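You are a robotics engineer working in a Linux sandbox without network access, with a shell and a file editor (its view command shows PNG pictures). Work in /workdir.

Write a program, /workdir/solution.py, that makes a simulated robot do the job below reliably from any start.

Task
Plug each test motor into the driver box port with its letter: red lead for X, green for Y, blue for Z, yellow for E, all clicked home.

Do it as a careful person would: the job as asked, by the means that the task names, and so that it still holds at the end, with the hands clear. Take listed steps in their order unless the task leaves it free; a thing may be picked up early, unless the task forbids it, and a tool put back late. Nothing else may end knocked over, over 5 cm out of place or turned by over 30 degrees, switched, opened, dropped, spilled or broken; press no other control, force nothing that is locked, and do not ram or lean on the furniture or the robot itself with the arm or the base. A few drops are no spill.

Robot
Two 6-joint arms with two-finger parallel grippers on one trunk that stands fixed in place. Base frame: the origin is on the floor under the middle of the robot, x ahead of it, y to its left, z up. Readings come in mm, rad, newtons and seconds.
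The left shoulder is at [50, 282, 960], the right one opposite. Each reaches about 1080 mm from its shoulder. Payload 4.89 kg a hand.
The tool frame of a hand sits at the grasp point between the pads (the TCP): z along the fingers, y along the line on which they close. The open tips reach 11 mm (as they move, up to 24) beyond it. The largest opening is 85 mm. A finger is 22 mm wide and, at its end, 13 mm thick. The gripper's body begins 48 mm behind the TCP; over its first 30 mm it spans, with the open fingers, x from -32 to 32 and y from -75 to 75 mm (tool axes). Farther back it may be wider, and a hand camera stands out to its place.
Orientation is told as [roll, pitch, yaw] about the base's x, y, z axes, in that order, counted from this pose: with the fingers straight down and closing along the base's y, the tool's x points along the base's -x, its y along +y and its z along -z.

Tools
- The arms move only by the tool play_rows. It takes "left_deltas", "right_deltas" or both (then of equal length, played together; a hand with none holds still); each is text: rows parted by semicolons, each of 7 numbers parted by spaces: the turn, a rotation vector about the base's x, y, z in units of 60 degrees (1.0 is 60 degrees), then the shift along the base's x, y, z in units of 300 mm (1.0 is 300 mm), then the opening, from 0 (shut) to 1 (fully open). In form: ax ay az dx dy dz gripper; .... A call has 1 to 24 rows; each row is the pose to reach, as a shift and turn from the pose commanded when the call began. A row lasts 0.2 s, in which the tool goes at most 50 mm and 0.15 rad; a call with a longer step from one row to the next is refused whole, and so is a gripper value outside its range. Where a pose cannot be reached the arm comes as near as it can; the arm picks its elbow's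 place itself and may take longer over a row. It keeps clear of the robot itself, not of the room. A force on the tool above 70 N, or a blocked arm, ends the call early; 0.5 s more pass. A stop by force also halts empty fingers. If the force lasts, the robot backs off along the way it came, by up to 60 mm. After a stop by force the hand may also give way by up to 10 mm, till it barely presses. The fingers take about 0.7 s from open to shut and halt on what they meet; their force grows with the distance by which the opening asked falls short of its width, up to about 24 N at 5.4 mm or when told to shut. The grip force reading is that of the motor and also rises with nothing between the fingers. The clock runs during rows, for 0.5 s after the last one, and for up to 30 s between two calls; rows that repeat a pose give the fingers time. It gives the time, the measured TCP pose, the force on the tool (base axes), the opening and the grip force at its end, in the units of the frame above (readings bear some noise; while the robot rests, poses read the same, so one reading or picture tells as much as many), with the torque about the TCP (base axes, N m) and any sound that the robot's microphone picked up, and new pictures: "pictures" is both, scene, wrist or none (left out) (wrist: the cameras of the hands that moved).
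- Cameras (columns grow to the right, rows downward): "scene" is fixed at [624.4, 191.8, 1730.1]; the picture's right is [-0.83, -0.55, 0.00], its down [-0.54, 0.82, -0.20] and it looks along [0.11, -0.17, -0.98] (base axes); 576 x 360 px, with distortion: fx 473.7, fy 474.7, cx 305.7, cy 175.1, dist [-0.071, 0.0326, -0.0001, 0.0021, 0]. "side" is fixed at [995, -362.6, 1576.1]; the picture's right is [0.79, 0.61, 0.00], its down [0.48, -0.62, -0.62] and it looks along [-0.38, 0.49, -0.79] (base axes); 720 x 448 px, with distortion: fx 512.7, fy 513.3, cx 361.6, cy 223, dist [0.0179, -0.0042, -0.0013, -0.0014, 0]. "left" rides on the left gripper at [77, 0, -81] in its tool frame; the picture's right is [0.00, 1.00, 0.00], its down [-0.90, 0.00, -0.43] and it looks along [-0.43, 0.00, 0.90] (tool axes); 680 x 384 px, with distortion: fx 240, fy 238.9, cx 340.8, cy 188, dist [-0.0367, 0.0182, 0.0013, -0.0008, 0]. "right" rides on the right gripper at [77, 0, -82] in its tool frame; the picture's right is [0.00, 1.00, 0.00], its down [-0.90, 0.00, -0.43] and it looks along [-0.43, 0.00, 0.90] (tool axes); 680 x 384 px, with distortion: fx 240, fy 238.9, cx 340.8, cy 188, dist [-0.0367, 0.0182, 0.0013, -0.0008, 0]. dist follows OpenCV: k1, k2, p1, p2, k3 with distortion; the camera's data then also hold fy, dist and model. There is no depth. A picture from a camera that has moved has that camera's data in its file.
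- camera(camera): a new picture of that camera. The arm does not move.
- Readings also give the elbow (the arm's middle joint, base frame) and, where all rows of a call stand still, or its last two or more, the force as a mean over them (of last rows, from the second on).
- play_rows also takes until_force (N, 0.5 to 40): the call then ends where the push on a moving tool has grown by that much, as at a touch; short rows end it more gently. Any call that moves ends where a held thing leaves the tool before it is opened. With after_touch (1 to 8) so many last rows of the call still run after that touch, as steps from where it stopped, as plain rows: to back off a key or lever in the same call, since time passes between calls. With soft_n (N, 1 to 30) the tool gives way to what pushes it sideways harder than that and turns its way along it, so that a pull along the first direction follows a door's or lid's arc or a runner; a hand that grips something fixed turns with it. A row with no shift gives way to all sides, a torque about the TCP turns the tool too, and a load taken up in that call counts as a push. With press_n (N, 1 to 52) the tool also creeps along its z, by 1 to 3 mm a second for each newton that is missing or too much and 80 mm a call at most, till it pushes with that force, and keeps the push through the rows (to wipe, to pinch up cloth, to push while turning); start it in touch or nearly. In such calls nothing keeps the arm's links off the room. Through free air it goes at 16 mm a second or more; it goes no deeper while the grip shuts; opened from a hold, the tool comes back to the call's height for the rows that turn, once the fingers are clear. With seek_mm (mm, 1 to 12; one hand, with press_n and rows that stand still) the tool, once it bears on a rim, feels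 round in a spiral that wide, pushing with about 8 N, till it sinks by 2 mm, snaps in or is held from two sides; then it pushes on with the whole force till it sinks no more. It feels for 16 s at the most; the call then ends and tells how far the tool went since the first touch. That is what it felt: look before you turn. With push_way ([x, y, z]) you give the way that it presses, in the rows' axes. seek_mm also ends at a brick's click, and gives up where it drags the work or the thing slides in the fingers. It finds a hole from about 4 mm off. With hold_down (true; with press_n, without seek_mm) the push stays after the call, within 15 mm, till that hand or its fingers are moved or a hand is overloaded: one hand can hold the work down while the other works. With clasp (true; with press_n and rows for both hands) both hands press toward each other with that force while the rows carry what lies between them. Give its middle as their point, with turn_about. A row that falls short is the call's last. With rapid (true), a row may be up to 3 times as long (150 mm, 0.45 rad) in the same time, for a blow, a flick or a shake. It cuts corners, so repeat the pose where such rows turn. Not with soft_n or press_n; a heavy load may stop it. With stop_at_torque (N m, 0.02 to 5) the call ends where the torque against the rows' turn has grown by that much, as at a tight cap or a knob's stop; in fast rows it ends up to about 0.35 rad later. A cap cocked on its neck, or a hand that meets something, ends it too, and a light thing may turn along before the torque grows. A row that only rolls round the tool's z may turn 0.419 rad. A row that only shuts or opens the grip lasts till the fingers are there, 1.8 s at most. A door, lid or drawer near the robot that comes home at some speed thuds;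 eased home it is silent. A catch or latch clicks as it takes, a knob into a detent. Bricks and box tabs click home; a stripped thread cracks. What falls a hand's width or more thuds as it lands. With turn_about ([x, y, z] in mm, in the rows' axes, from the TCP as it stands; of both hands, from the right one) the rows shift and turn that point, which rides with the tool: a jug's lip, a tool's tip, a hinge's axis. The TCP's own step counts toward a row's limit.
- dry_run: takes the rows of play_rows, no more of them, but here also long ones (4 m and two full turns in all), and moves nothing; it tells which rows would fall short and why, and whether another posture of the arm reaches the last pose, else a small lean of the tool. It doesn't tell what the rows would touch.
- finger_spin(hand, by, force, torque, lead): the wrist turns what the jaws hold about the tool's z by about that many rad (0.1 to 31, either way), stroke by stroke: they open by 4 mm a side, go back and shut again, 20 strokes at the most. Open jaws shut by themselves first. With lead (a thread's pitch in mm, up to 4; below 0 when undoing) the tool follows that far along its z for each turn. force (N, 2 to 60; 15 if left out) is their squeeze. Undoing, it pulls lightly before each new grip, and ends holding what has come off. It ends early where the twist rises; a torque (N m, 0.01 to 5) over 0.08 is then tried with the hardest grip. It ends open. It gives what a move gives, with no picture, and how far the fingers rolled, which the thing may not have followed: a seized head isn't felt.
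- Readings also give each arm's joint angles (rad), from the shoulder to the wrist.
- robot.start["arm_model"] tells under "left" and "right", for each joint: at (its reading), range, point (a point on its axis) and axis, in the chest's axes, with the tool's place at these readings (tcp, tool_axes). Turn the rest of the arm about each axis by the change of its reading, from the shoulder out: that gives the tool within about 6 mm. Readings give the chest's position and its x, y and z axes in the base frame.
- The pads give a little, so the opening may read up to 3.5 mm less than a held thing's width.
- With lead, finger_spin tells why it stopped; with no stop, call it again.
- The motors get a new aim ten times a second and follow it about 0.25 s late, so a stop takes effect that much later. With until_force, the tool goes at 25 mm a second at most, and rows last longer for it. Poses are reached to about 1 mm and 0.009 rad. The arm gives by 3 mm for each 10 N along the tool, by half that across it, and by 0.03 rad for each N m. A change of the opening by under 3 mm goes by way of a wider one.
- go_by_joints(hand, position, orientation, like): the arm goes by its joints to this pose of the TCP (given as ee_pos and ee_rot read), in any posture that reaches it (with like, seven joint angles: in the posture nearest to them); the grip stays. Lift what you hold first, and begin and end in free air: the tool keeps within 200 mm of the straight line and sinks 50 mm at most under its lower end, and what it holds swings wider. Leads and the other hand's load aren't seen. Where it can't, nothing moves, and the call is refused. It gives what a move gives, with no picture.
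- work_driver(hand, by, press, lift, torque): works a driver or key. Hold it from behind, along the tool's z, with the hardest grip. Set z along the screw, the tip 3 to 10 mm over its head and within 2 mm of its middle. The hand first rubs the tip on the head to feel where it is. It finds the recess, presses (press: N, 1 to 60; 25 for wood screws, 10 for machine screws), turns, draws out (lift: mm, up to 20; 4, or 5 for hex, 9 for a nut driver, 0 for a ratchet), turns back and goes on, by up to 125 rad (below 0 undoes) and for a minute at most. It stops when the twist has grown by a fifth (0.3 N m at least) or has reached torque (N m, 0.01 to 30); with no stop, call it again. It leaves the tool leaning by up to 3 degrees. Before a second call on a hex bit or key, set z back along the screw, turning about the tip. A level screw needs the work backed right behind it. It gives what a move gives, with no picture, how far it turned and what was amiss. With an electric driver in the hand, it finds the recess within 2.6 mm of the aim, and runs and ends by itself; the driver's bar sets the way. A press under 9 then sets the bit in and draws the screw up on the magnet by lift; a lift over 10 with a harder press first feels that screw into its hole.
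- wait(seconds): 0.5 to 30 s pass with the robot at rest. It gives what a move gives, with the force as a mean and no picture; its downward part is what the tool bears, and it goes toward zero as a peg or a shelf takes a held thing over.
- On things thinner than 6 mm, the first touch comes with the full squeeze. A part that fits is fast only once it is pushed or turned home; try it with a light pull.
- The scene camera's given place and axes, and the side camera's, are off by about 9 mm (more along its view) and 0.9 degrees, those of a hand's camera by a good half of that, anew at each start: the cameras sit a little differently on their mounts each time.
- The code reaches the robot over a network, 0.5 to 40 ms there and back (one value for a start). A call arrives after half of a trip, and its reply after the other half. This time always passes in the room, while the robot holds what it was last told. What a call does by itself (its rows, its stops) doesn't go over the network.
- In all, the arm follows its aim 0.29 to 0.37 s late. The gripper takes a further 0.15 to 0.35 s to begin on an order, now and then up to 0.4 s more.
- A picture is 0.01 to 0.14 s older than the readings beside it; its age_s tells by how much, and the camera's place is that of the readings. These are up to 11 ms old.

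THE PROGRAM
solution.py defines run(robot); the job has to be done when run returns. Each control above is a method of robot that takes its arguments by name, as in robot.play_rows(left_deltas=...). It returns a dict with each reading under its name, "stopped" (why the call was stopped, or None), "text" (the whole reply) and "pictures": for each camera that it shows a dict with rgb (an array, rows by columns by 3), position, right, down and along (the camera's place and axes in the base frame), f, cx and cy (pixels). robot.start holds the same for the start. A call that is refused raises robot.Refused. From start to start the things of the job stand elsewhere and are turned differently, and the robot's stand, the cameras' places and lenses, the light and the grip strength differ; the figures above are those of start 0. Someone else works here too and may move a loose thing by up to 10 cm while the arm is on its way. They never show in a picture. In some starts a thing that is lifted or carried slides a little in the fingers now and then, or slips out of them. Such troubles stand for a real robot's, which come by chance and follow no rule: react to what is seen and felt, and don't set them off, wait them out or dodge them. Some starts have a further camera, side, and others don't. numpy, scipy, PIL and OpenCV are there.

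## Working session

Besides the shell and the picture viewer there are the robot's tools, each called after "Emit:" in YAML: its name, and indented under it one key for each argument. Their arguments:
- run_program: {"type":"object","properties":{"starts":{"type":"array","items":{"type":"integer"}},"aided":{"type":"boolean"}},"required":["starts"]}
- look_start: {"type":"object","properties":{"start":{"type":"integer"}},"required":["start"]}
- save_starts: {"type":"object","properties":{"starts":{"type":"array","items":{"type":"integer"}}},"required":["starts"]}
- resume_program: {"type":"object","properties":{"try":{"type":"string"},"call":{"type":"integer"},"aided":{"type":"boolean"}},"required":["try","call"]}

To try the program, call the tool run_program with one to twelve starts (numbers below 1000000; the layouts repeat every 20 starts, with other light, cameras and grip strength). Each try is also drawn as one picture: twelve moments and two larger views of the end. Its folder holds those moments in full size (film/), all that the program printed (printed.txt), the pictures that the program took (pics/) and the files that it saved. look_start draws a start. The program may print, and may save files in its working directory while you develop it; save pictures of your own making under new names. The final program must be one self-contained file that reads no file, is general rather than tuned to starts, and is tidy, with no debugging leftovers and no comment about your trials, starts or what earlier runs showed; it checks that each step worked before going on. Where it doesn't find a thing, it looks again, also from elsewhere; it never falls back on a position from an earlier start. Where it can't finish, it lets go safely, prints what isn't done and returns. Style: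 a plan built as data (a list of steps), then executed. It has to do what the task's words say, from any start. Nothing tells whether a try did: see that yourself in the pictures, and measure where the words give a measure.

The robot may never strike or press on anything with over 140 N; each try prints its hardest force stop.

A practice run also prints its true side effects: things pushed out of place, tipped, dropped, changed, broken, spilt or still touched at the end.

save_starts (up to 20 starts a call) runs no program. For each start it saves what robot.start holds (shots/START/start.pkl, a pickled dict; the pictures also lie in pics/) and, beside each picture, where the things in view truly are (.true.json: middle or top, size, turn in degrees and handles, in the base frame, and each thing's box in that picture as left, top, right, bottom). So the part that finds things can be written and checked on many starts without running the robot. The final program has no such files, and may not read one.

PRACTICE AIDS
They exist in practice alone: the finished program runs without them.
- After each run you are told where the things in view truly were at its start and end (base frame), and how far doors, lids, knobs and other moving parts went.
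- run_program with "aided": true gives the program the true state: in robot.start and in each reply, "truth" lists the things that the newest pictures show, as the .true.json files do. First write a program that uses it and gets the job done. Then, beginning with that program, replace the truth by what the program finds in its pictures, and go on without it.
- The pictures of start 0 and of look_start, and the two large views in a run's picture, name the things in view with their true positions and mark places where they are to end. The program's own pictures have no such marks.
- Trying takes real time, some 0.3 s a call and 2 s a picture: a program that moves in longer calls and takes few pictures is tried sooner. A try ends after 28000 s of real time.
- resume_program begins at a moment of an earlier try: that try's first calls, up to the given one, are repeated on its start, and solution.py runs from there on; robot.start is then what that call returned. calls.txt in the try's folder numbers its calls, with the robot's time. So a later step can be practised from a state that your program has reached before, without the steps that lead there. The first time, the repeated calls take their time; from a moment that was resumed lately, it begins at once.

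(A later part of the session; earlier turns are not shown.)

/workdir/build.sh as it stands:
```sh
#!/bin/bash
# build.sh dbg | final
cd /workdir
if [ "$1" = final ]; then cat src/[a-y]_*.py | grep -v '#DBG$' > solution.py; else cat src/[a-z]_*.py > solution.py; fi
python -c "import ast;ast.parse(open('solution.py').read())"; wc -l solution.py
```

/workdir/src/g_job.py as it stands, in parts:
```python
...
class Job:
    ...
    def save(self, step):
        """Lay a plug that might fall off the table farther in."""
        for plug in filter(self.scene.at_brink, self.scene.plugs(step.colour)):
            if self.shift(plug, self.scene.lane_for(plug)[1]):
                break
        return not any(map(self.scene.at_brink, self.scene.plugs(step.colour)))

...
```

```bash
cd /workdir && python - <<'E'
from PIL import Image, ImageDraw
d='runs/033_start336/pics/'
names=['206_left','218_left','231_left','242_left','296_right','300_right','307_right','313_right']
ims=[Image.open(d+n+'.png').convert('RGB') for n in names]
W,H=ims[0].size
out=Image.new('RGB',(W*2,H*4))
for i,(n,im) in enumerate(zip(names,ims)):
    ImageDraw.Draw(im).text((5,5),n,fill=(255,255,255)); out.paste(im,((i%2)*W,(i//2)*H))
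out.resize((1190,1344)).save('v/a.png')
E
awk '{printf "%s:%.1f ", $1, $2-p; p=$2}' runs/033_start336/calls.txt | cut -c1-2800
```

```text
1:5.5 2:6.6 3:2.3 4:3.1 5:2.1 6:5.5 7:10.2 8:0.9 9:1.3 10:2.7 11:1.4 12:7.0 13:1.6 14:1.7 15:1.2 16:4.0 17:8.4 18:0.8 19:1.4 20:1.0 21:2.6 22:1.3 23:2.6 24:1.6 25:1.7 26:1.2 27:3.8 28:8.1 29:0.8 30:1.6 31:1.0 32:1.8 33:1.5 34:1.2 35:3.4 36:7.3 37:0.8 38:1.4 39:1.0 40:2.8 41:1.5 42:4.6 43:1.9 44:1.9 45:1.2 46:2.2 47:9.6 48:0.9 49:1.4 50:2.6 51:1.2 52:3.1 53:1.9 54:1.8 55:1.2 56:4.0 57:8.8 58:0.9 59:1.4 60:1.0 61:2.9 62:1.6 63:3.4 64:1.9 65:1.8 66:1.2 67:3.7 68:10.7 69:0.8 70:1.4 71:2.6 72:1.5 73:3.0 74:1.9 75:1.8 76:1.3 77:3.6 78:8.1 79:0.9 80:1.4 81:1.0 82:2.8 83:1.3 84:2.2 85:1.8 86:1.9 87:1.2 88:2.2 89:9.1 90:1.0 91:0.9 92:1.4 93:1.0 94:1.0 95:2.6 96:1.3 97:13.6 98:2.0 99:1.8 100:1.3 101:3.6 102:10.2 103:0.8 104:1.3 105:2.8 106:1.1 107:1.2 108:4.1 109:2.0 110:1.8 111:1.2 112:3.5 113:9.8 114:0.8 115:1.4 116:2.7 117:1.2 118:10.0 119:2.1 120:1.8 121:1.2 122:3.8 123:8.0 124:0.8 125:1.4 126:1.0 127:2.8 128:1.3 129:2.2 130:1.7 131:1.9 132:1.2 133:2.2 134:9.0 135:0.9 136:1.4 137:1.0 138:2.7 139:1.2 140:13.7 141:1.9 142:1.6 143:1.3 144:3.8 145:10.8 146:0.8 147:1.4 148:1.0 149:2.9 150:1.4 151:3.6 152:2.0 153:1.8 154:1.3 155:3.8 156:9.4 157:0.8 158:1.5 159:1.0 160:2.6 161:1.9 162:1.8 163:1.5 164:2.1 165:1.2 166:2.8 167:8.3 168:0.9 169:1.4 170:1.0 171:2.7 172:1.4 173:1.8 174:1.7 175:1.9 176:1.2 177:3.0 178:9.6 179:0.9 180:1.4 181:1.0 182:1.0 183:2.7 184:1.4 185:1.8 186:1.7 187:2.2 188:1.3 189:2.8 190:8.7 191:0.8 192:1.4 193:1.0 194:2.7 195:1.0 196:1.0 197:1.8 198:1.3 199:2.8 200:7.7 201:0.8 202:1.4 203:1.0 204:2.6 205:1.3 206:2.2 207:1.2 208:2.9 209:9.3 210:0.8 211:1.4 212:1.0 213:1.0 214:1.1 215:2.6 216:1.4 217:0.8 218:5.5 219:0.8 220:1.1 221:1.0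 222:3.3 223:4.0 224:1.2 225:1.7 226:1.9 227:1.2 228:2.2 229:7.4 230:0.8 231:1.4 232:1.0 233:2.7 234:1.2 235:0.8 236:4.2 237:0.9 238:1.1 239:1.0 240:1.1 241:3.0 242:2.7 243:1.8 244:1.2 245:2.2 246:9.2 247:0.8 248:2.0 249:1.1 250:2.6 251:1.4 252:0.8 253:6.2 254:8.8 255:0.8 256:1.1 257:2.7 258:9.5 259:1.2 260:2.0 261:1.3 262:2.2 263:5.9 264:0.8 265:1.3 266:2.7 267:1.4 268:0.8 269:1.0 270:0.9 271:3.0 272:1.8 273:1.2 274:2.2 275:7.1 276:0.9 277:1.7 278:2.6 279:1.4 280:0.8 281:5.0 282:0.8 283:1.2 284:1.0 285:1.0 286:1.1 287:1.7 288:14.3 289:1.4 290:2.9 291:1.9 292:1.2 293:2.0 294:8.4 295:0.8 296:1.4 297:1.1 298:2.6 299:1.4 300:0.8 301:5.0 302:0.8 303:1.2 304:1.0 305:1.1 306:1.0 307:1.9 308:3.7 309:1.2 310:2.0 311:1.8 312:1.3 313:2.2 314:7.5 315:0.8 316:1.4 317:1.1 318:1.0 319:1.0 320:2.7 321:1.4 322:0.8 323:5.6 324:0.9 325:1.1 326:1.0 327:1.0 328:1.1 329:2.8 330:9.0 331:1.2 332:1.8 333:1.9 334:1.2 335:2.2 336:8.2 337:0.8 338:1.5 339:2.6 340:1.2 341:0.8 342:5.4 343:0.9 344:1.1 345:2.9 346:3.9 347:1.2 348:1.9 349:2.4 350:1.3 351:2.2 352:7.9 353:0.9 354:1.4 355:2.6 356:1.4 357:0.8 358:3.7 359:3.4 360:0.8 361:1.2 362:2.0 363:
```

View /workdir/v/a.png

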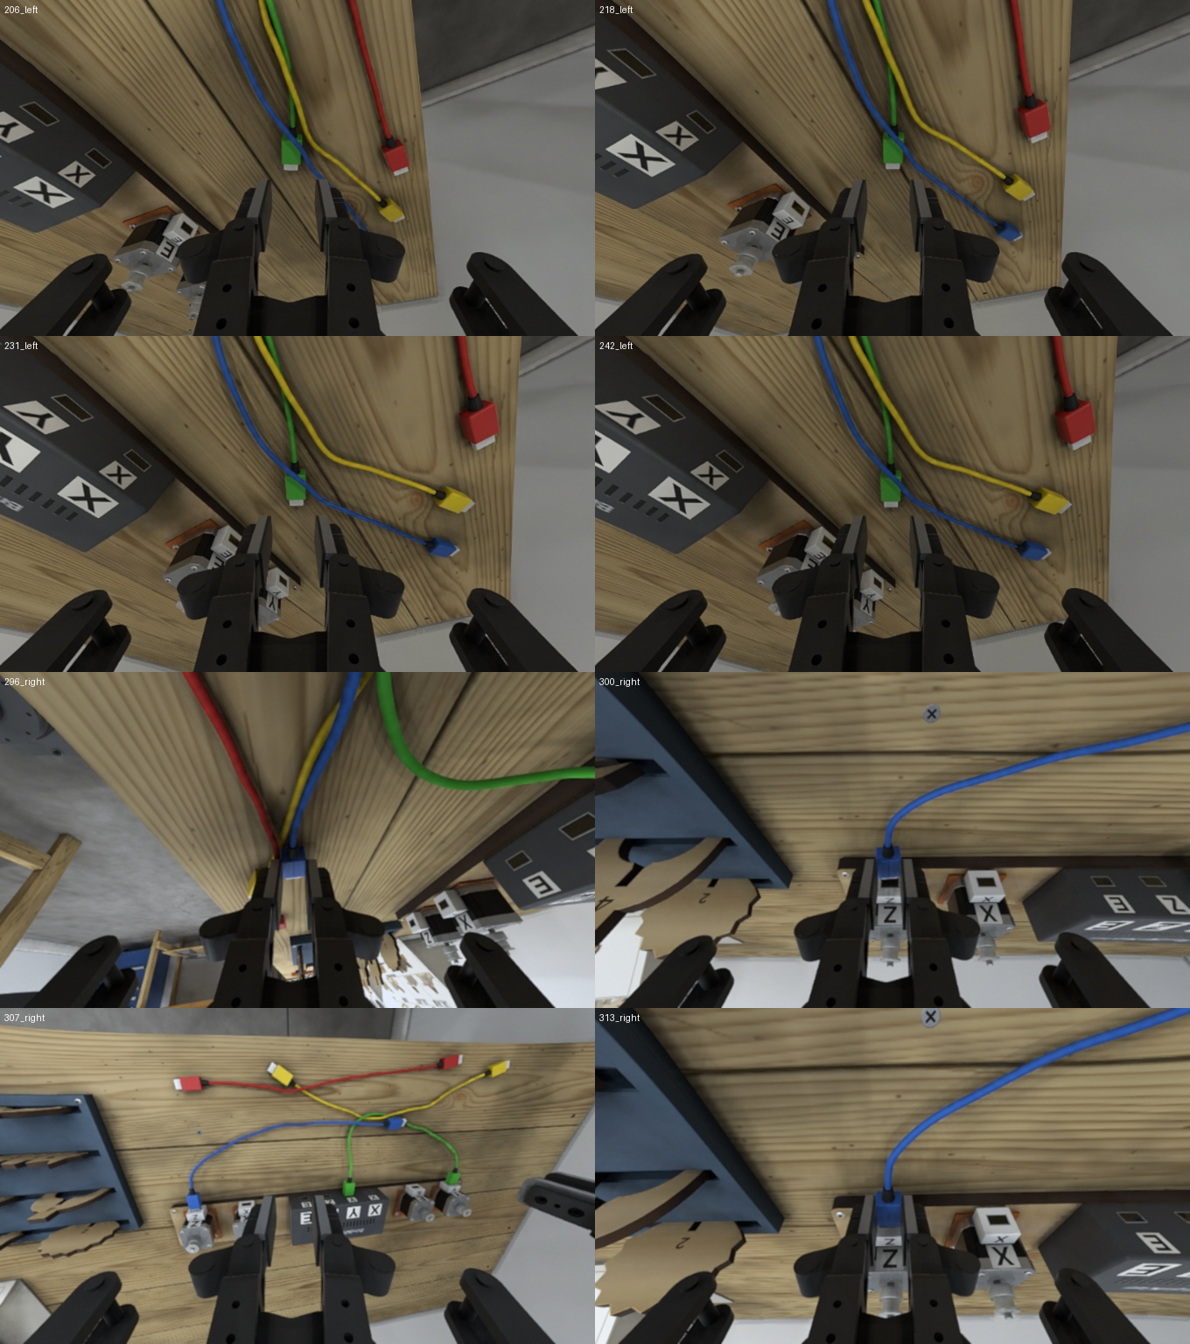

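```bash
cd /workdir && ./build.sh dbg && grep -l "above 70\|force on the tool rose\|blocked" runs/02[0-6]_*/log.txt runs/031_*/log.txt 2>/dev/null | head; grep -ho "stopped in row [0-9]* ([a-z]* hand): [a-z ]*" runs/0[23]*/log.txt | sed 's/.*hand): //' | sort | uniq -c
```

```text
1756 solution.py
    401 it sank and bears again
   1388 the force on the tool changed by as much as was asked
      6 the held thing left the tool
```

Emit:
run_program:
  starts: [336,276,296,256]
  aided: true

```text
start 336: the program ran to its end; ended at 734 s after 291 calls; force stops 0; side effects: none; picture: runs/034_start336/film.png
truly, at the start (base frame, mm): red motor lead middle [825.0, 232.0, 744.0]; red plug middle [754.0, 406.0, 746.0], turned 18.0 degrees; red plug middle [879.0, 53.0, 746.0], turned -172.0 degrees; green motor lead middle [794.0, 3.0, 743.0]; green plug middle [674.0, 122.0, 746.0], turned 71.0 degrees; green plug middle [818.0, -175.0, 746.0], turned 172.0 degrees; blue motor lead middle [811.0, 40.0, 744.0]; blue plug middle [876.0, 218.0, 746.0], turned -19.0 degrees; blue plug middle [763.0, -143.0, 746.0], turned 169.0 degrees; yellow motor lead middle [804.0, 113.0, 745.0]; yellow plug middle [864.0, 291.0, 747.0], turned -10.0 degrees; yellow plug middle [730.0, -60.0, 746.0], turned 161.0 degrees; flank rib middle [737.0, -253.0, 778.0], turned -90.0 degrees; loin rib middle [737.0, -345.0, 773.0], turned -90.0 degrees; chest rib middle [849.0, -253.0, 781.0], turned -90.0 degrees; dinosaur spine middle [793.0, -375.0, 772.0], turned -90.0 degrees
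truly, at the end (base frame, mm): red motor lead middle [791.0, 80.0, 753.0]; red plug middle [880.0, 177.0, 766.0], turned -90.0 degrees; red plug middle [880.0, -31.0, 766.0], turned -90.0 degrees; green motor lead middle [790.0, 239.0, 753.0]; green plug middle [880.0, 344.0, 766.0], turned -90.0 degrees; green plug middle [880.0, 139.0, 766.0], turned -90.0 degrees; blue motor lead middle [790.0, -5.0, 752.0]; blue plug middle [880.0, 101.0, 766.0], turned -90.0 degrees; blue plug middle [880.0, -105.0, 766.0], turned -90.0 degrees; yellow motor lead middle [790.0, 168.0, 753.0]; yellow plug middle [880.0, 270.0, 766.0], turned -90.0 degrees; yellow plug middle [880.0, 63.0, 766.0], turned -90.0 degrees; flank rib middle [737.0, -253.0, 778.0], turned -90.0 degrees; chest rib middle [849.0, -253.0, 781.0], turned -90.0 degrees; neck frill middle [905.0, -257.0, 780.0], turned -90.0 degrees; loin rib middle [737.0, -345.0, 773.0], turned -90.0 degrees
All four leads are clicked home.

start 276: the program ran to its end; ended at 777 s after 298 calls; force stops 0; side effects: none; picture: runs/034_start276/film.png
truly, at the start (base frame, mm): red motor lead middle [825.0, 232.0, 744.0]; red plug middle [754.0, 406.0, 746.0], turned 18.0 degrees; red plug middle [879.0, 53.0, 746.0], turned -172.0 degrees; green motor lead middle [794.0, 3.0, 743.0]; green plug middle [674.0, 122.0, 746.0], turned 71.0 degrees; green plug middle [818.0, -175.0, 746.0], turned 172.0 degrees; blue motor lead middle [811.0, 40.0, 744.0]; blue plug middle [876.0, 218.0, 746.0], turned -19.0 degrees; blue plug middle [763.0, -143.0, 746.0], turned 169.0 degrees; yellow motor lead middle [804.0, 113.0, 745.0]; yellow plug middle [864.0, 291.0, 747.0], turned -10.0 degrees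; yellow plug middle [730.0, -60.0, 746.0], turned 161.0 degrees; flank rib middle [737.0, -253.0, 778.0], turned -90.0 degrees; loin rib middle [737.0, -345.0, 773.0], turned -90.0 degrees
truly, at the end (base frame, mm): red motor lead middle [790.0, 76.0, 753.0]; red plug middle [880.0, 177.0, 766.0], turned -90.0 degrees; red plug middle [880.0, -30.0, 766.0], turned -90.0 degrees; green motor lead middle [794.0, 247.0, 753.0]; green plug middle [880.0, 345.0, 766.0], turned -90.0 degrees; green plug middle [880.0, 139.0, 766.0], turned -90.0 degrees; blue motor lead middle [790.0, -4.0, 752.0]; blue plug middle [880.0, 101.0, 766.0], turned -90.0 degrees; blue plug middle [880.0, -105.0, 766.0], turned -90.0 degrees; yellow motor lead middle [790.0, 168.0, 753.0]; yellow plug middle [880.0, 269.0, 766.0], turned -90.0 degrees; yellow plug middle [880.0, 63.0, 766.0], turned -90.0 degrees; flank rib middle [737.0, -253.0, 778.0], turned -90.0 degrees; chest rib middle [849.0, -253.0, 781.0], turned -90.0 degrees; neck frill middle [905.0, -257.0, 780.0], turned -90.0 degrees; loin rib middle [737.0, -345.0, 773.0], turned -90.0 degrees
All four leads are clicked home.

start 296: the program ran to its end; ended at 794 s after 297 calls; force stops 0; side effects: none; picture: runs/034_start296/film.png
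truly, at the start (base frame, mm): red motor lead middle [825.0, 232.0, 744.0]; red plug middle [754.0, 406.0, 746.0], turned 18.0 degrees; red plug middle [879.0, 53.0, 746.0], turned -172.0 degrees; green motor lead middle [794.0, 3.0, 743.0]; green plug middle [674.0, 122.0, 746.0], turned 71.0 degrees; green plug middle [818.0, -175.0, 746.0], turned 172.0 degrees; blue motor lead middle [811.0, 40.0, 744.0]; blue plug middle [876.0, 218.0, 746.0], turned -19.0 degrees; blue plug middle [763.0, -143.0, 746.0], turned 169.0 degrees; yellow motor lead middle [804.0, 113.0, 745.0]; yellow plug middle [864.0, 291.0, 747.0], turned -10.0 degrees; yellow plug middle [730.0, -60.0, 746.0], turned 161.0 degrees; flank rib middle [737.0, -253.0, 778.0], turned -90.0 degrees; loin rib middle [737.0, -345.0, 773.0], turned -90.0 degrees; chest rib middle [849.0, -253.0, 781.0], turned -90.0 degrees; dinosaur spine middle [793.0, -375.0, 772.0], turned -90.0 degrees
truly, at the end (base frame, mm): red motor lead middle [790.0, 76.0, 754.0]; red plug middle [880.0, 177.0, 766.0], turned -90.0 degrees; red plug middle [880.0, -30.0, 766.0], turned -90.0 degrees; green motor lead middle [790.0, 238.0, 753.0]; green plug middle [880.0, 345.0, 766.0], turned -90.0 degrees; green plug middle [880.0, 138.0, 766.0], turned -90.0 degrees; blue motor lead middle [792.0, 9.0, 752.0]; blue plug middle [880.0, 100.0, 766.0], turned -90.0 degrees; blue plug middle [880.0, -105.0, 766.0], turned -90.0 degrees; yellow motor lead middle [790.0, 168.0, 753.0]; yellow plug middle [880.0, 269.0, 766.0], turned -90.0 degrees; yellow plug middle [880.0, 63.0, 766.0], turned -90.0 degrees; flank rib middle [737.0, -253.0, 778.0], turned -90.0 degrees; chest rib middle [849.0, -253.0, 781.0], turned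 -90.0 degrees; neck frill middle [905.0, -257.0, 780.0], turned -90.0 degrees; loin rib middle [737.0, -345.0, 773.0], turned -90.0 degrees
The green plug didn't click into port Y, so it is laid down again.
All four leads are clicked home.

start 256: the program ran to its end; ended at 741 s after 268 calls; force stops 0; side effects: none; picture: runs/034_start256/film.png
truly, at the start (base frame, mm): red motor lead middle [825.0, 232.0, 744.0]; red plug middle [754.0, 406.0, 746.0], turned 18.0 degrees; red plug middle [879.0, 53.0, 746.0], turned -172.0 degrees; green motor lead middle [794.0, 3.0, 743.0]; green plug middle [674.0, 122.0, 746.0], turned 71.0 degrees; green plug middle [818.0, -175.0, 746.0], turned 172.0 degrees; blue motor lead middle [811.0, 40.0, 744.0]; blue plug middle [876.0, 218.0, 746.0], turned -19.0 degrees; blue plug middle [763.0, -143.0, 746.0], turned 169.0 degrees; yellow motor lead middle [804.0, 113.0, 745.0]; yellow plug middle [864.0, 291.0, 747.0], turned -10.0 degrees; yellow plug middle [730.0, -60.0, 746.0], turned 161.0 degrees; flank rib middle [737.0, -253.0, 778.0], turned -90.0 degrees; loin rib middle [737.0, -345.0, 773.0], turned -90.0 degrees
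truly, at the end (base frame, mm): red motor lead middle [791.0, 80.0, 753.0]; red plug middle [880.0, 176.0, 766.0], turned -90.0 degrees; red plug middle [880.0, -30.0, 766.0], turned -90.0 degrees; green motor lead middle [791.0, 237.0, 753.0]; green plug middle [880.0, 345.0, 766.0], turned -90.0 degrees; green plug middle [880.0, 138.0, 766.0], turned -90.0 degrees; blue motor lead middle [791.0, 6.0, 753.0]; blue plug middle [880.0, 101.0, 766.0], turned -90.0 degrees; blue plug middle [879.0, -105.0, 767.0], turned -91.0 degrees; yellow motor lead middle [790.0, 168.0, 753.0]; yellow plug middle [880.0, 270.0, 766.0], turned -90.0 degrees; yellow plug middle [880.0, 63.0, 766.0], turned -90.0 degrees; flank rib middle [737.0, -253.0, 778.0], turned -90.0 degrees; chest rib middle [849.0, -253.0, 781.0], turned -90.0 degrees; neck frill middle [905.0, -257.0, 780.0], turned -90.0 degrees; loin rib middle [737.0, -345.0, 773.0], turned -90.0 degrees
What was held has slipped out of the fingers.
All four leads are clicked home.
```

```bash
cd /workdir && ls -la && cp solution_final_v2.py solution.py && cmp solution.py solution_final_v2.py && wc solution.py && cat build.sh && ls src
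```

```text
total 680
drwxr-xr-x  14 agent agent  4096 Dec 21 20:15 .
drwxr-xr-x  22 root  root   4096 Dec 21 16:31 ..
-rw-r--r--   1 agent agent  1913 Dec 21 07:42 ba0.py
-rwxr-xr-x   1 agent agent   247 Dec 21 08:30 build.sh
-rw-r--r--   1 agent agent 87817 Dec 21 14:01 built.py
-rwxr-xr-x   1 agent agent   496 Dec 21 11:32 cl.sh
-rw-r--r--   1 agent agent  1002 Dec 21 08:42 dev.py
-rw-r--r--   1 agent agent   176 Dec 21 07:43 e0.npy
-rw-r--r--   1 agent agent  1215 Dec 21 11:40 e1.py
-rw-r--r--   1 agent agent  1022 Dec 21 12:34 e2.py
-rw-r--r--   1 agent agent  1965 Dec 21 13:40 e3.py
-rw-r--r--   1 agent agent   740 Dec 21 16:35 e4.py
-rw-r--r--   1 agent agent  1176 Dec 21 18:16 e5.py
-rw-r--r--   1 agent agent  1056 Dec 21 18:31 e6.py
-rw-r--r--   1 agent agent  1599 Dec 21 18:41 e7.py
-rw-r--r--   1 agent agent   413 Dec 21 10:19 ed.py
-rw-r--r--   1 agent agent  1030 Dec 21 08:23 exp_cal.py
-rw-r--r--   1 agent agent  2308 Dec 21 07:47 explib.py
-rw-r--r--   1 agent agent  1243 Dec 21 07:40 geo.py
-rw-r--r--   1 agent agent   871 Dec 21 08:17 layouts.py
-rwxr-xr-x   1 agent agent   426 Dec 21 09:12 lg.sh
-rw-r--r--   1 agent agent  1156 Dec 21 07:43 meas0.py
-rw-r--r--   1 agent agent   813 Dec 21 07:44 meas1.py
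-rw-r--r--   1 agent agent   417 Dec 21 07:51 meas2.py
-rw-r--r--   1 agent agent   809 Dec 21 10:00 mkexp.py
-rw-r--r--   1 agent agent   501 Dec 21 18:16 mkexp2.py
-rw-r--r--   1 agent agent  1589 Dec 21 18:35 off.py
-rw-r--r--   1 agent agent  8654 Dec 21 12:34 p1.py
drwxr-xr-x   2 agent agent  4096 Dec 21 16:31 pics
-rw-r--r--   1 agent agent   196 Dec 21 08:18 rigs.pkl
drwxr-xr-x 173 agent agent  4096 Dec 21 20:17 runs
drwxr-xr-x  22 agent agent  4096 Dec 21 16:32 shots
-rwxr-xr-x   1 agent agent   540 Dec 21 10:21 sm.sh
-rw-r--r--   1 agent agent 92176 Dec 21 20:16 solution.py
-rw-r--r--   1 agent agent 87119 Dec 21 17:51 solution_final_v1.py
-rw-r--r--   1 agent agent 88223 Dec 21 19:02 solution_final_v2.py
drwxr-xr-x   2 agent agent  4096 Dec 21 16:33 src
drwxr-xr-x   2 agent agent  4096 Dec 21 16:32 src_v1
drwxr-xr-x   2 agent agent  4096 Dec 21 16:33 src_v2
drwxr-xr-x   2 agent agent  4096 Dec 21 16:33 src_v3
drwxr-xr-x   2 agent agent  4096 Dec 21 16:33 src_v4
drwxr-xr-x   2 agent agent  4096 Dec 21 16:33 src_v5
drwxr-xr-x   2 agent agent  4096 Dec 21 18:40 src_v6
drwxr-xr-x   3 agent agent  4096 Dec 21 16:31 start0
-rw-r--r--   1 agent agent   424 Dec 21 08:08 t1.py
-rw-r--r--   1 agent agent   841 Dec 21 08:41 t10.py
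-rw-r--r--   1 agent agent  1750 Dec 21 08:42 t11.py
-rw-r--r--   1 agent agent  1168 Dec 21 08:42 t12.py
-rw-r--r--   1 agent agent   722 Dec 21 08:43 t13.py
-rw-r--r--   1 agent agent  1054 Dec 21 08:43 t14.py
-rw-r--r--   1 agent agent   726 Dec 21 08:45 t15.py
-rw-r--r--   1 agent agent   335 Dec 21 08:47 t16.py
-rw-r--r--   1 agent agent   829 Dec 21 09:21 t17.py
-rw-r--r--   1 agent agent   988 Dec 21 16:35 t18.py
-rw-r--r--   1 agent agent   612 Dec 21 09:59 t19.py
-rw-r--r--   1 agent agent  1201 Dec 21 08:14 t2.py
-rw-r--r--   1 agent agent  1607 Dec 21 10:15 t20.py
-rw-r--r--   1 agent agent   447 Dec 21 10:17 t21.py
-rw-r--r--   1 agent agent   396 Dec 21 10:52 t22.py
-rw-r--r--   1 agent agent  1076 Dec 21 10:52 t23.py
-rw-r--r--   1 agent agent   551 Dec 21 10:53 t24.py
-rw-r--r--   1 agent agent   653 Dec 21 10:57 t25.py
-rw-r--r--   1 agent agent  1401 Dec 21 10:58 t26.py
-rw-r--r--   1 agent agent   697 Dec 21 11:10 t27.py
-rw-r--r--   1 agent agent  1222 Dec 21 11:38 t28.py
-rw-r--r--   1 agent agent  1482 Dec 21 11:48 t29.py
-rw-r--r--   1 agent agent   826 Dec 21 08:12 t3.py
-rw-r--r--   1 agent agent   373 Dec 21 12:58 t30.py
-rw-r--r--   1 agent agent   341 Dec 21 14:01 t31.py
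-rw-r--r--   1 agent agent   821 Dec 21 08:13 t4.py
-rw-r--r--   1 agent agent   558 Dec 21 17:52 t40.py
-rw-r--r--   1 agent agent   665 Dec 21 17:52 t41.py
-rw-r--r--   1 agent agent   388 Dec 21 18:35 t42.py
-rw-r--r--   1 agent agent   620 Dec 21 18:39 t43.py
-rw-r--r--   1 agent agent   361 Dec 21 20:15 t44.py
-rw-r--r--   1 agent agent   716 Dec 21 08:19 t5.py
-rw-r--r--   1 agent agent  1695 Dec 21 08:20 t6.py
-rw-r--r--   1 agent agent   903 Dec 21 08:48 t7.py
-rw-r--r--   1 agent agent   533 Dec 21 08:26 t8.py
-rw-r--r--   1 agent agent  1073 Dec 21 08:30 t9.py
-rw-r--r--   1 agent agent  1245 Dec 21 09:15 top.py
drwxr-xr-x   2 agent agent  4096 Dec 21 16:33 v
-rw-r--r--   1 agent agent  1075 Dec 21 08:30 viz.py
 1693 11086 88223 solution.py
#!/bin/bash
# build.sh dbg | final
cd /workdir
if [ "$1" = final ]; then cat src/[a-y]_*.py | grep -v '#DBG$' > solution.py; else cat src/[a-z]_*.py > solution.py; fi
python -c "import ast;ast.parse(open('solution.py').read())"; wc -l solution.py
a_head.py
b_rig.py
c_leads.py
e_arms.py
f_grasps.py
g_job.py
z_debug.py
```

```bash
cd /workdir && python -c "import ast;ast.parse(open('solution.py').read())" && grep -nE "open\(|pickle|truth|DBG|imwrite|\.save\(|np\.load|TODO|trial|start [0-9]|sleep" solution.py; echo ---; grep -n "^import\|^from" solution.py; echo ---; grep -n "print(" solution.py; echo ---; sed -n 1,60p solution.py; echo ...; tail -n 130 solution.py
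```

```text
---
9:import copy
10:import itertools
11:import re
12:from collections import Counter
13:from dataclasses import dataclass
14:from functools import cached_property, lru_cache
16:import cv2
17:import numpy as np
18:from scipy import ndimage, optimize
19:from scipy.sparse import coo_matrix, csgraph
20:from scipy.spatial.distance import cdist
21:from scipy.spatial.transform import Rotation
---
675:                print("What was held has slipped out of the fingers.")
1290:            print(f"The step to {step.action} the {step.colour} lead broke off: {trouble}")
1625:                print(f"The {plug.colour} plug didn't click into {socket.name}, so it is laid down again.")
1686:        print(f"The work broke off: {trouble}")
1689:        print("Not done: the driver box and the motors weren't found, so no lead is plugged in.")
1691:        print(f"Not done: no plug is clicked home in {', '.join(socket.name for socket in job.open_sockets())}.")
1693:        print("All four leads are clicked home.")
---
"""Plug four test motors into their driver box ports with the leads of their colours.

The rig is found in the pictures, its letters are read, and both hand cameras are calibrated on it. The job is then a
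list of steps, one for each socket. Lengths are in mm. The rig's frame has its origin on the table under the middle of
the box's front, x into the sockets, y to the left and z up. A plug's frame has its origin in the middle of its
coloured body, x toward its nose and z through a broad side. A hand's frame has its origin between the shut fingertips,
x away from the camera and z toward the wrist.
"""
import copy
import itertools
import re
from collections import Counter
from dataclasses import dataclass
from functools import cached_property, lru_cache

import cv2
import numpy as np
from scipy import ndimage, optimize
from scipy.sparse import coo_matrix, csgraph
from scipy.spatial.distance import cdist
from scipy.spatial.transform import Rotation

LEAD_OF = {"X": "red", "Y": "green", "Z": "blue", "E": "yellow"}
HANDS = ("left", "right")
SIDE = {"left": 1, "right": -1}

# The rig.
PORT_Y = (57.0, 19.0, -19.0, -57.0)
MOTOR_Y = (225.0, 150.0, -150.0, -225.0)
SOCKET_Z = 25.6
BOX_TOP = 54.0
TABLE_EDGE = -238.0

# A lead.
BODY = np.array([12.0, 8.0, 6.0])  # half sizes
NOSE_MIDDLE = 16.0
NOSE_TIP = 20.0
BOOT_END = -20.0
CABLE_START = np.array([BOOT_END - 3, 0, 0])
CABLE_LENGTH = 330.0
SPINE = np.linspace([BOOT_END, 0, 0], [NOSE_TIP, 0, 0], 11)

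EX, EY, EZ = np.eye(3)


# ---------------------------------------------------------------- geometry

def turn(yaw=0.0, pitch=0.0, roll=0.0):
    """The rotation by these angles (degrees) about z, then the new y, then the new x."""
    return Rotation.from_euler("xyz", [roll, pitch, yaw], degrees=True).as_matrix()


def wrap(degrees):
    return (degrees + 180.0) % 360.0 - 180.0


@dataclass
class Pose:
    p: np.ndarray
    R: np.ndarray
...
        """Do the next thing that may help to get at these plugs (None for a hidden one). Tells if there was any."""
        seen = [plug for plug in plugs if plug]
        neighbours = [other for other in self.scene.loose for plug in seen
                      if other not in seen and np.linalg.norm(other.pose.p - plug.pose.p) < 65]
        if (any(self.move_aside(plug) for plug in seen) or any(self.pull_cable(colour, plug) for plug in plugs)
                or any(self.move_aside(other) for other in neighbours)):
            return True
        for plug in seen:
            grasp = self.untried("sides", plug) and self.scene.by_sides(plug, plug.pose)
            spot = grasp and self.scene.spot_for(plug, grasp)
            if spot:
                self.move_plug(plug, grasp, spot)
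                return True
        return False

    def pull_cable(self, colour, plug):
        """Draw a plug out of where it lies, or hides, by its cable. Tells if there was a way to try."""
        ends = sorted(self.scene.ends(colour), key=lambda end: not plug or end is not plug.pose)
        if not ends:
            return False
        cable = trace_cable(self.scene.views, colour, *(end(CABLE_START) for end in ends))[::5 if plug else -5]
        skip = [at for kind, at in self.tried if kind == "cable"]
        grasp = self.scene.by_cable(plug or Plug(colour, ends[0]), cable, skip)
        if grasp is None:
            return False
        hand, flat = grasp.hand, place(*grasp.pose.p[:2], 2.5, grasp.pose.heading)
        self.tried.append(("cable", flat.p))
        patch = np.mgrid[-8:9:4.0, -12:12.1:0.5, 0:1][..., 0].T
        shown = agreed(colour_at([self.hover(grasp)], colour, flat(patch))).mean(axis=1)
        if shown.max() > 0.4:
            grasp.pose = grasp.pose.shifted(flat.R @ EY * patch[np.argmax(ndimage.uniform_filter1d(shown, 9)), 0, 1])
            if self.descend(grasp, 2.0, 2.5) < 2.5:
                self.arms.move({hand: [self.arms.pose(hand).shifted(0.8 * EZ)]})
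                if 1.0 < self.shut(hand) < 5.5:
                    self.set_down(hand, 16.0, grasp.path, until_force=5)
                    return True
            self.let_go(hand, grasp.opening)
        return True

    # -------- plugging in

    def seat(self, plug, socket, grasp):
        """Take a plug by its sides and click it into its socket; if that fails, lay it down."""
        arms, hand = self.arms, grasp.hand
        held = self.take(plug, grasp, socket.seat)
        if held is None:
            return
        squared = place(held.p[0], 0, held.p[2], 0, np.degrees(np.arcsin(-held.R[2, 0])))
        view = arms.look(hand)[0]
        held = self.in_hand(view, plug.colour, squared)
        plug.caught = held and cables_at([view.whole()], plug.colour, view.pose @ held, (-12, 8), 0, 7, 8, least=8)
        if held is None or plug.caught:
            self.tried.append(("sides", plug.pose.p))
            self.let_go(hand, 23.0)
        elif not socket.holds(plug.pose) and not self.carry(plug, hand, held, socket):
            self.set_down(hand, 23.0)
        else:
            socket.clicked = self.push_home(hand, held, socket)
            if socket.clicked or arms.opening(hand) < 14:
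                self.let_go(hand, 23.0)
            else:
                print(f"The {plug.colour} plug didn't click into {socket.name}, so it is laid down again.")
                self.set_down(hand, 27.0, [arms.pose(hand).shifted([x, 0, 0]) for x in (-25, -80)])

    def carry(self, plug, hand, held, socket):
        """Bring the held plug before its socket, so that the cable bows away from the rig but stays on the table.

        A lead that lies too far aside is first drawn along its lane, or its other plug would be towed into the loops.
        """
        start, mate, twin = self.arms.pose(hand) @ held, self.mate(socket), self.scene.twin(plug)
        path = lift_off(start)
        path.append((path[-1] @ place(-10, 0, 0)).shifted([-5, 0, 30]))
        if twin and twin.pose.p[0] < LOOP_REACH:
            way = np.copysign(1, socket.y - mate.y)
            if np.linalg.norm(twin.pose.p - socket.seat.p) > TAUT + 15:
                y = np.clip(socket.y + way * 85, WORK_AREA[0][1], WORK_AREA[1][1])
                path.append(place(LANES[-1], y, 45, way * 90))
            path.append(place(-115, (path[-1].p[1] + socket.y) / 2, 56, path[-1].heading / 2))
        else:
            y = (start.p[1] + socket.y) / 2
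            path.append(place(min(start.p[0], -100), np.clip(y, mate.y - 225, mate.y + 225) if mate.clicked else y, 56))
        path += [place(-75, socket.y, 48), socket.seat.shifted([-24, 0, 6]), socket.seat.shifted([-15, 0, 0])]
        stopped = self.arms.move({hand: [pose @ held.inv() for pose in path]}, pace=28, **self.guard(plug, path))
        return not stopped and self.arms.opening(hand) > 14

    def push_in(self, hand):
        """Push the held plug toward the rig till that takes 16 N."""
        missing = max(16 + self.arms.force(hand)[0], 4)
        self.arms.move({hand: [self.arms.pose(hand).shifted(14 * EX)]}, pace=1.0, rest=0, until_force=missing)

    def push_home(self, hand, held, socket):
        """Feel the held plug into its socket, set it square again and push it to the end. Tells if it clicked."""
        arms, inward = self.arms, list(self.arms.frame.R[:, 0])
        earlier = list(arms.sounds)
        for attempt in range(2):
            held = self.in_hand(arms.look(hand)[0], socket.colour, held)
            if held is None:
                break
            home = socket.seat @ held.inv()
            if attempt or not socket.holds(arms.pose(hand) @ held):
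                arms.reach(hand, home.shifted(-12 * EX), 0.8)
            arms.sounds = []
            if arms.move({hand: [home.shifted(-3.5 * EX)]}, pace=0.8, rest=0, until_force=6) and not arms.sounds:
                arms.move({hand: [arms.pose(hand)]}, rest=3, press_n=16, seek_mm=5, push_way=inward)
                mouth = arms.pose(hand).inv()([0, socket.y, SOCKET_Z])
                arms.move({hand: [Pose(arms.pose(hand)(mouth) - home.R @ mouth, home.R)]}, rest=2)
            if arms.opening(hand) > 14:
                self.push_in(hand)
            clicked = arms.sounds[-1:] == ["snap"]
            if clicked or arms.opening(hand) < 14:
                arms.sounds = earlier
                return clicked
            arms.move({hand: [arms.pose(hand).shifted(-9 * EX)]}, pace=3)
        arms.sounds = earlier
        return False


def run(robot):
    job = Job(Arms(robot))
    try:
        job.work()
    except Exception as trouble:
        print(f"The work broke off: {trouble}")
        job.release()
    if not job.sockets:
        print("Not done: the driver box and the motors weren't found, so no lead is plugged in.")
    elif job.open_sockets():
        print(f"Not done: no plug is clicked home in {', '.join(socket.name for socket in job.open_sockets())}.")
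    else:
        print("All four leads are clicked home.")
```

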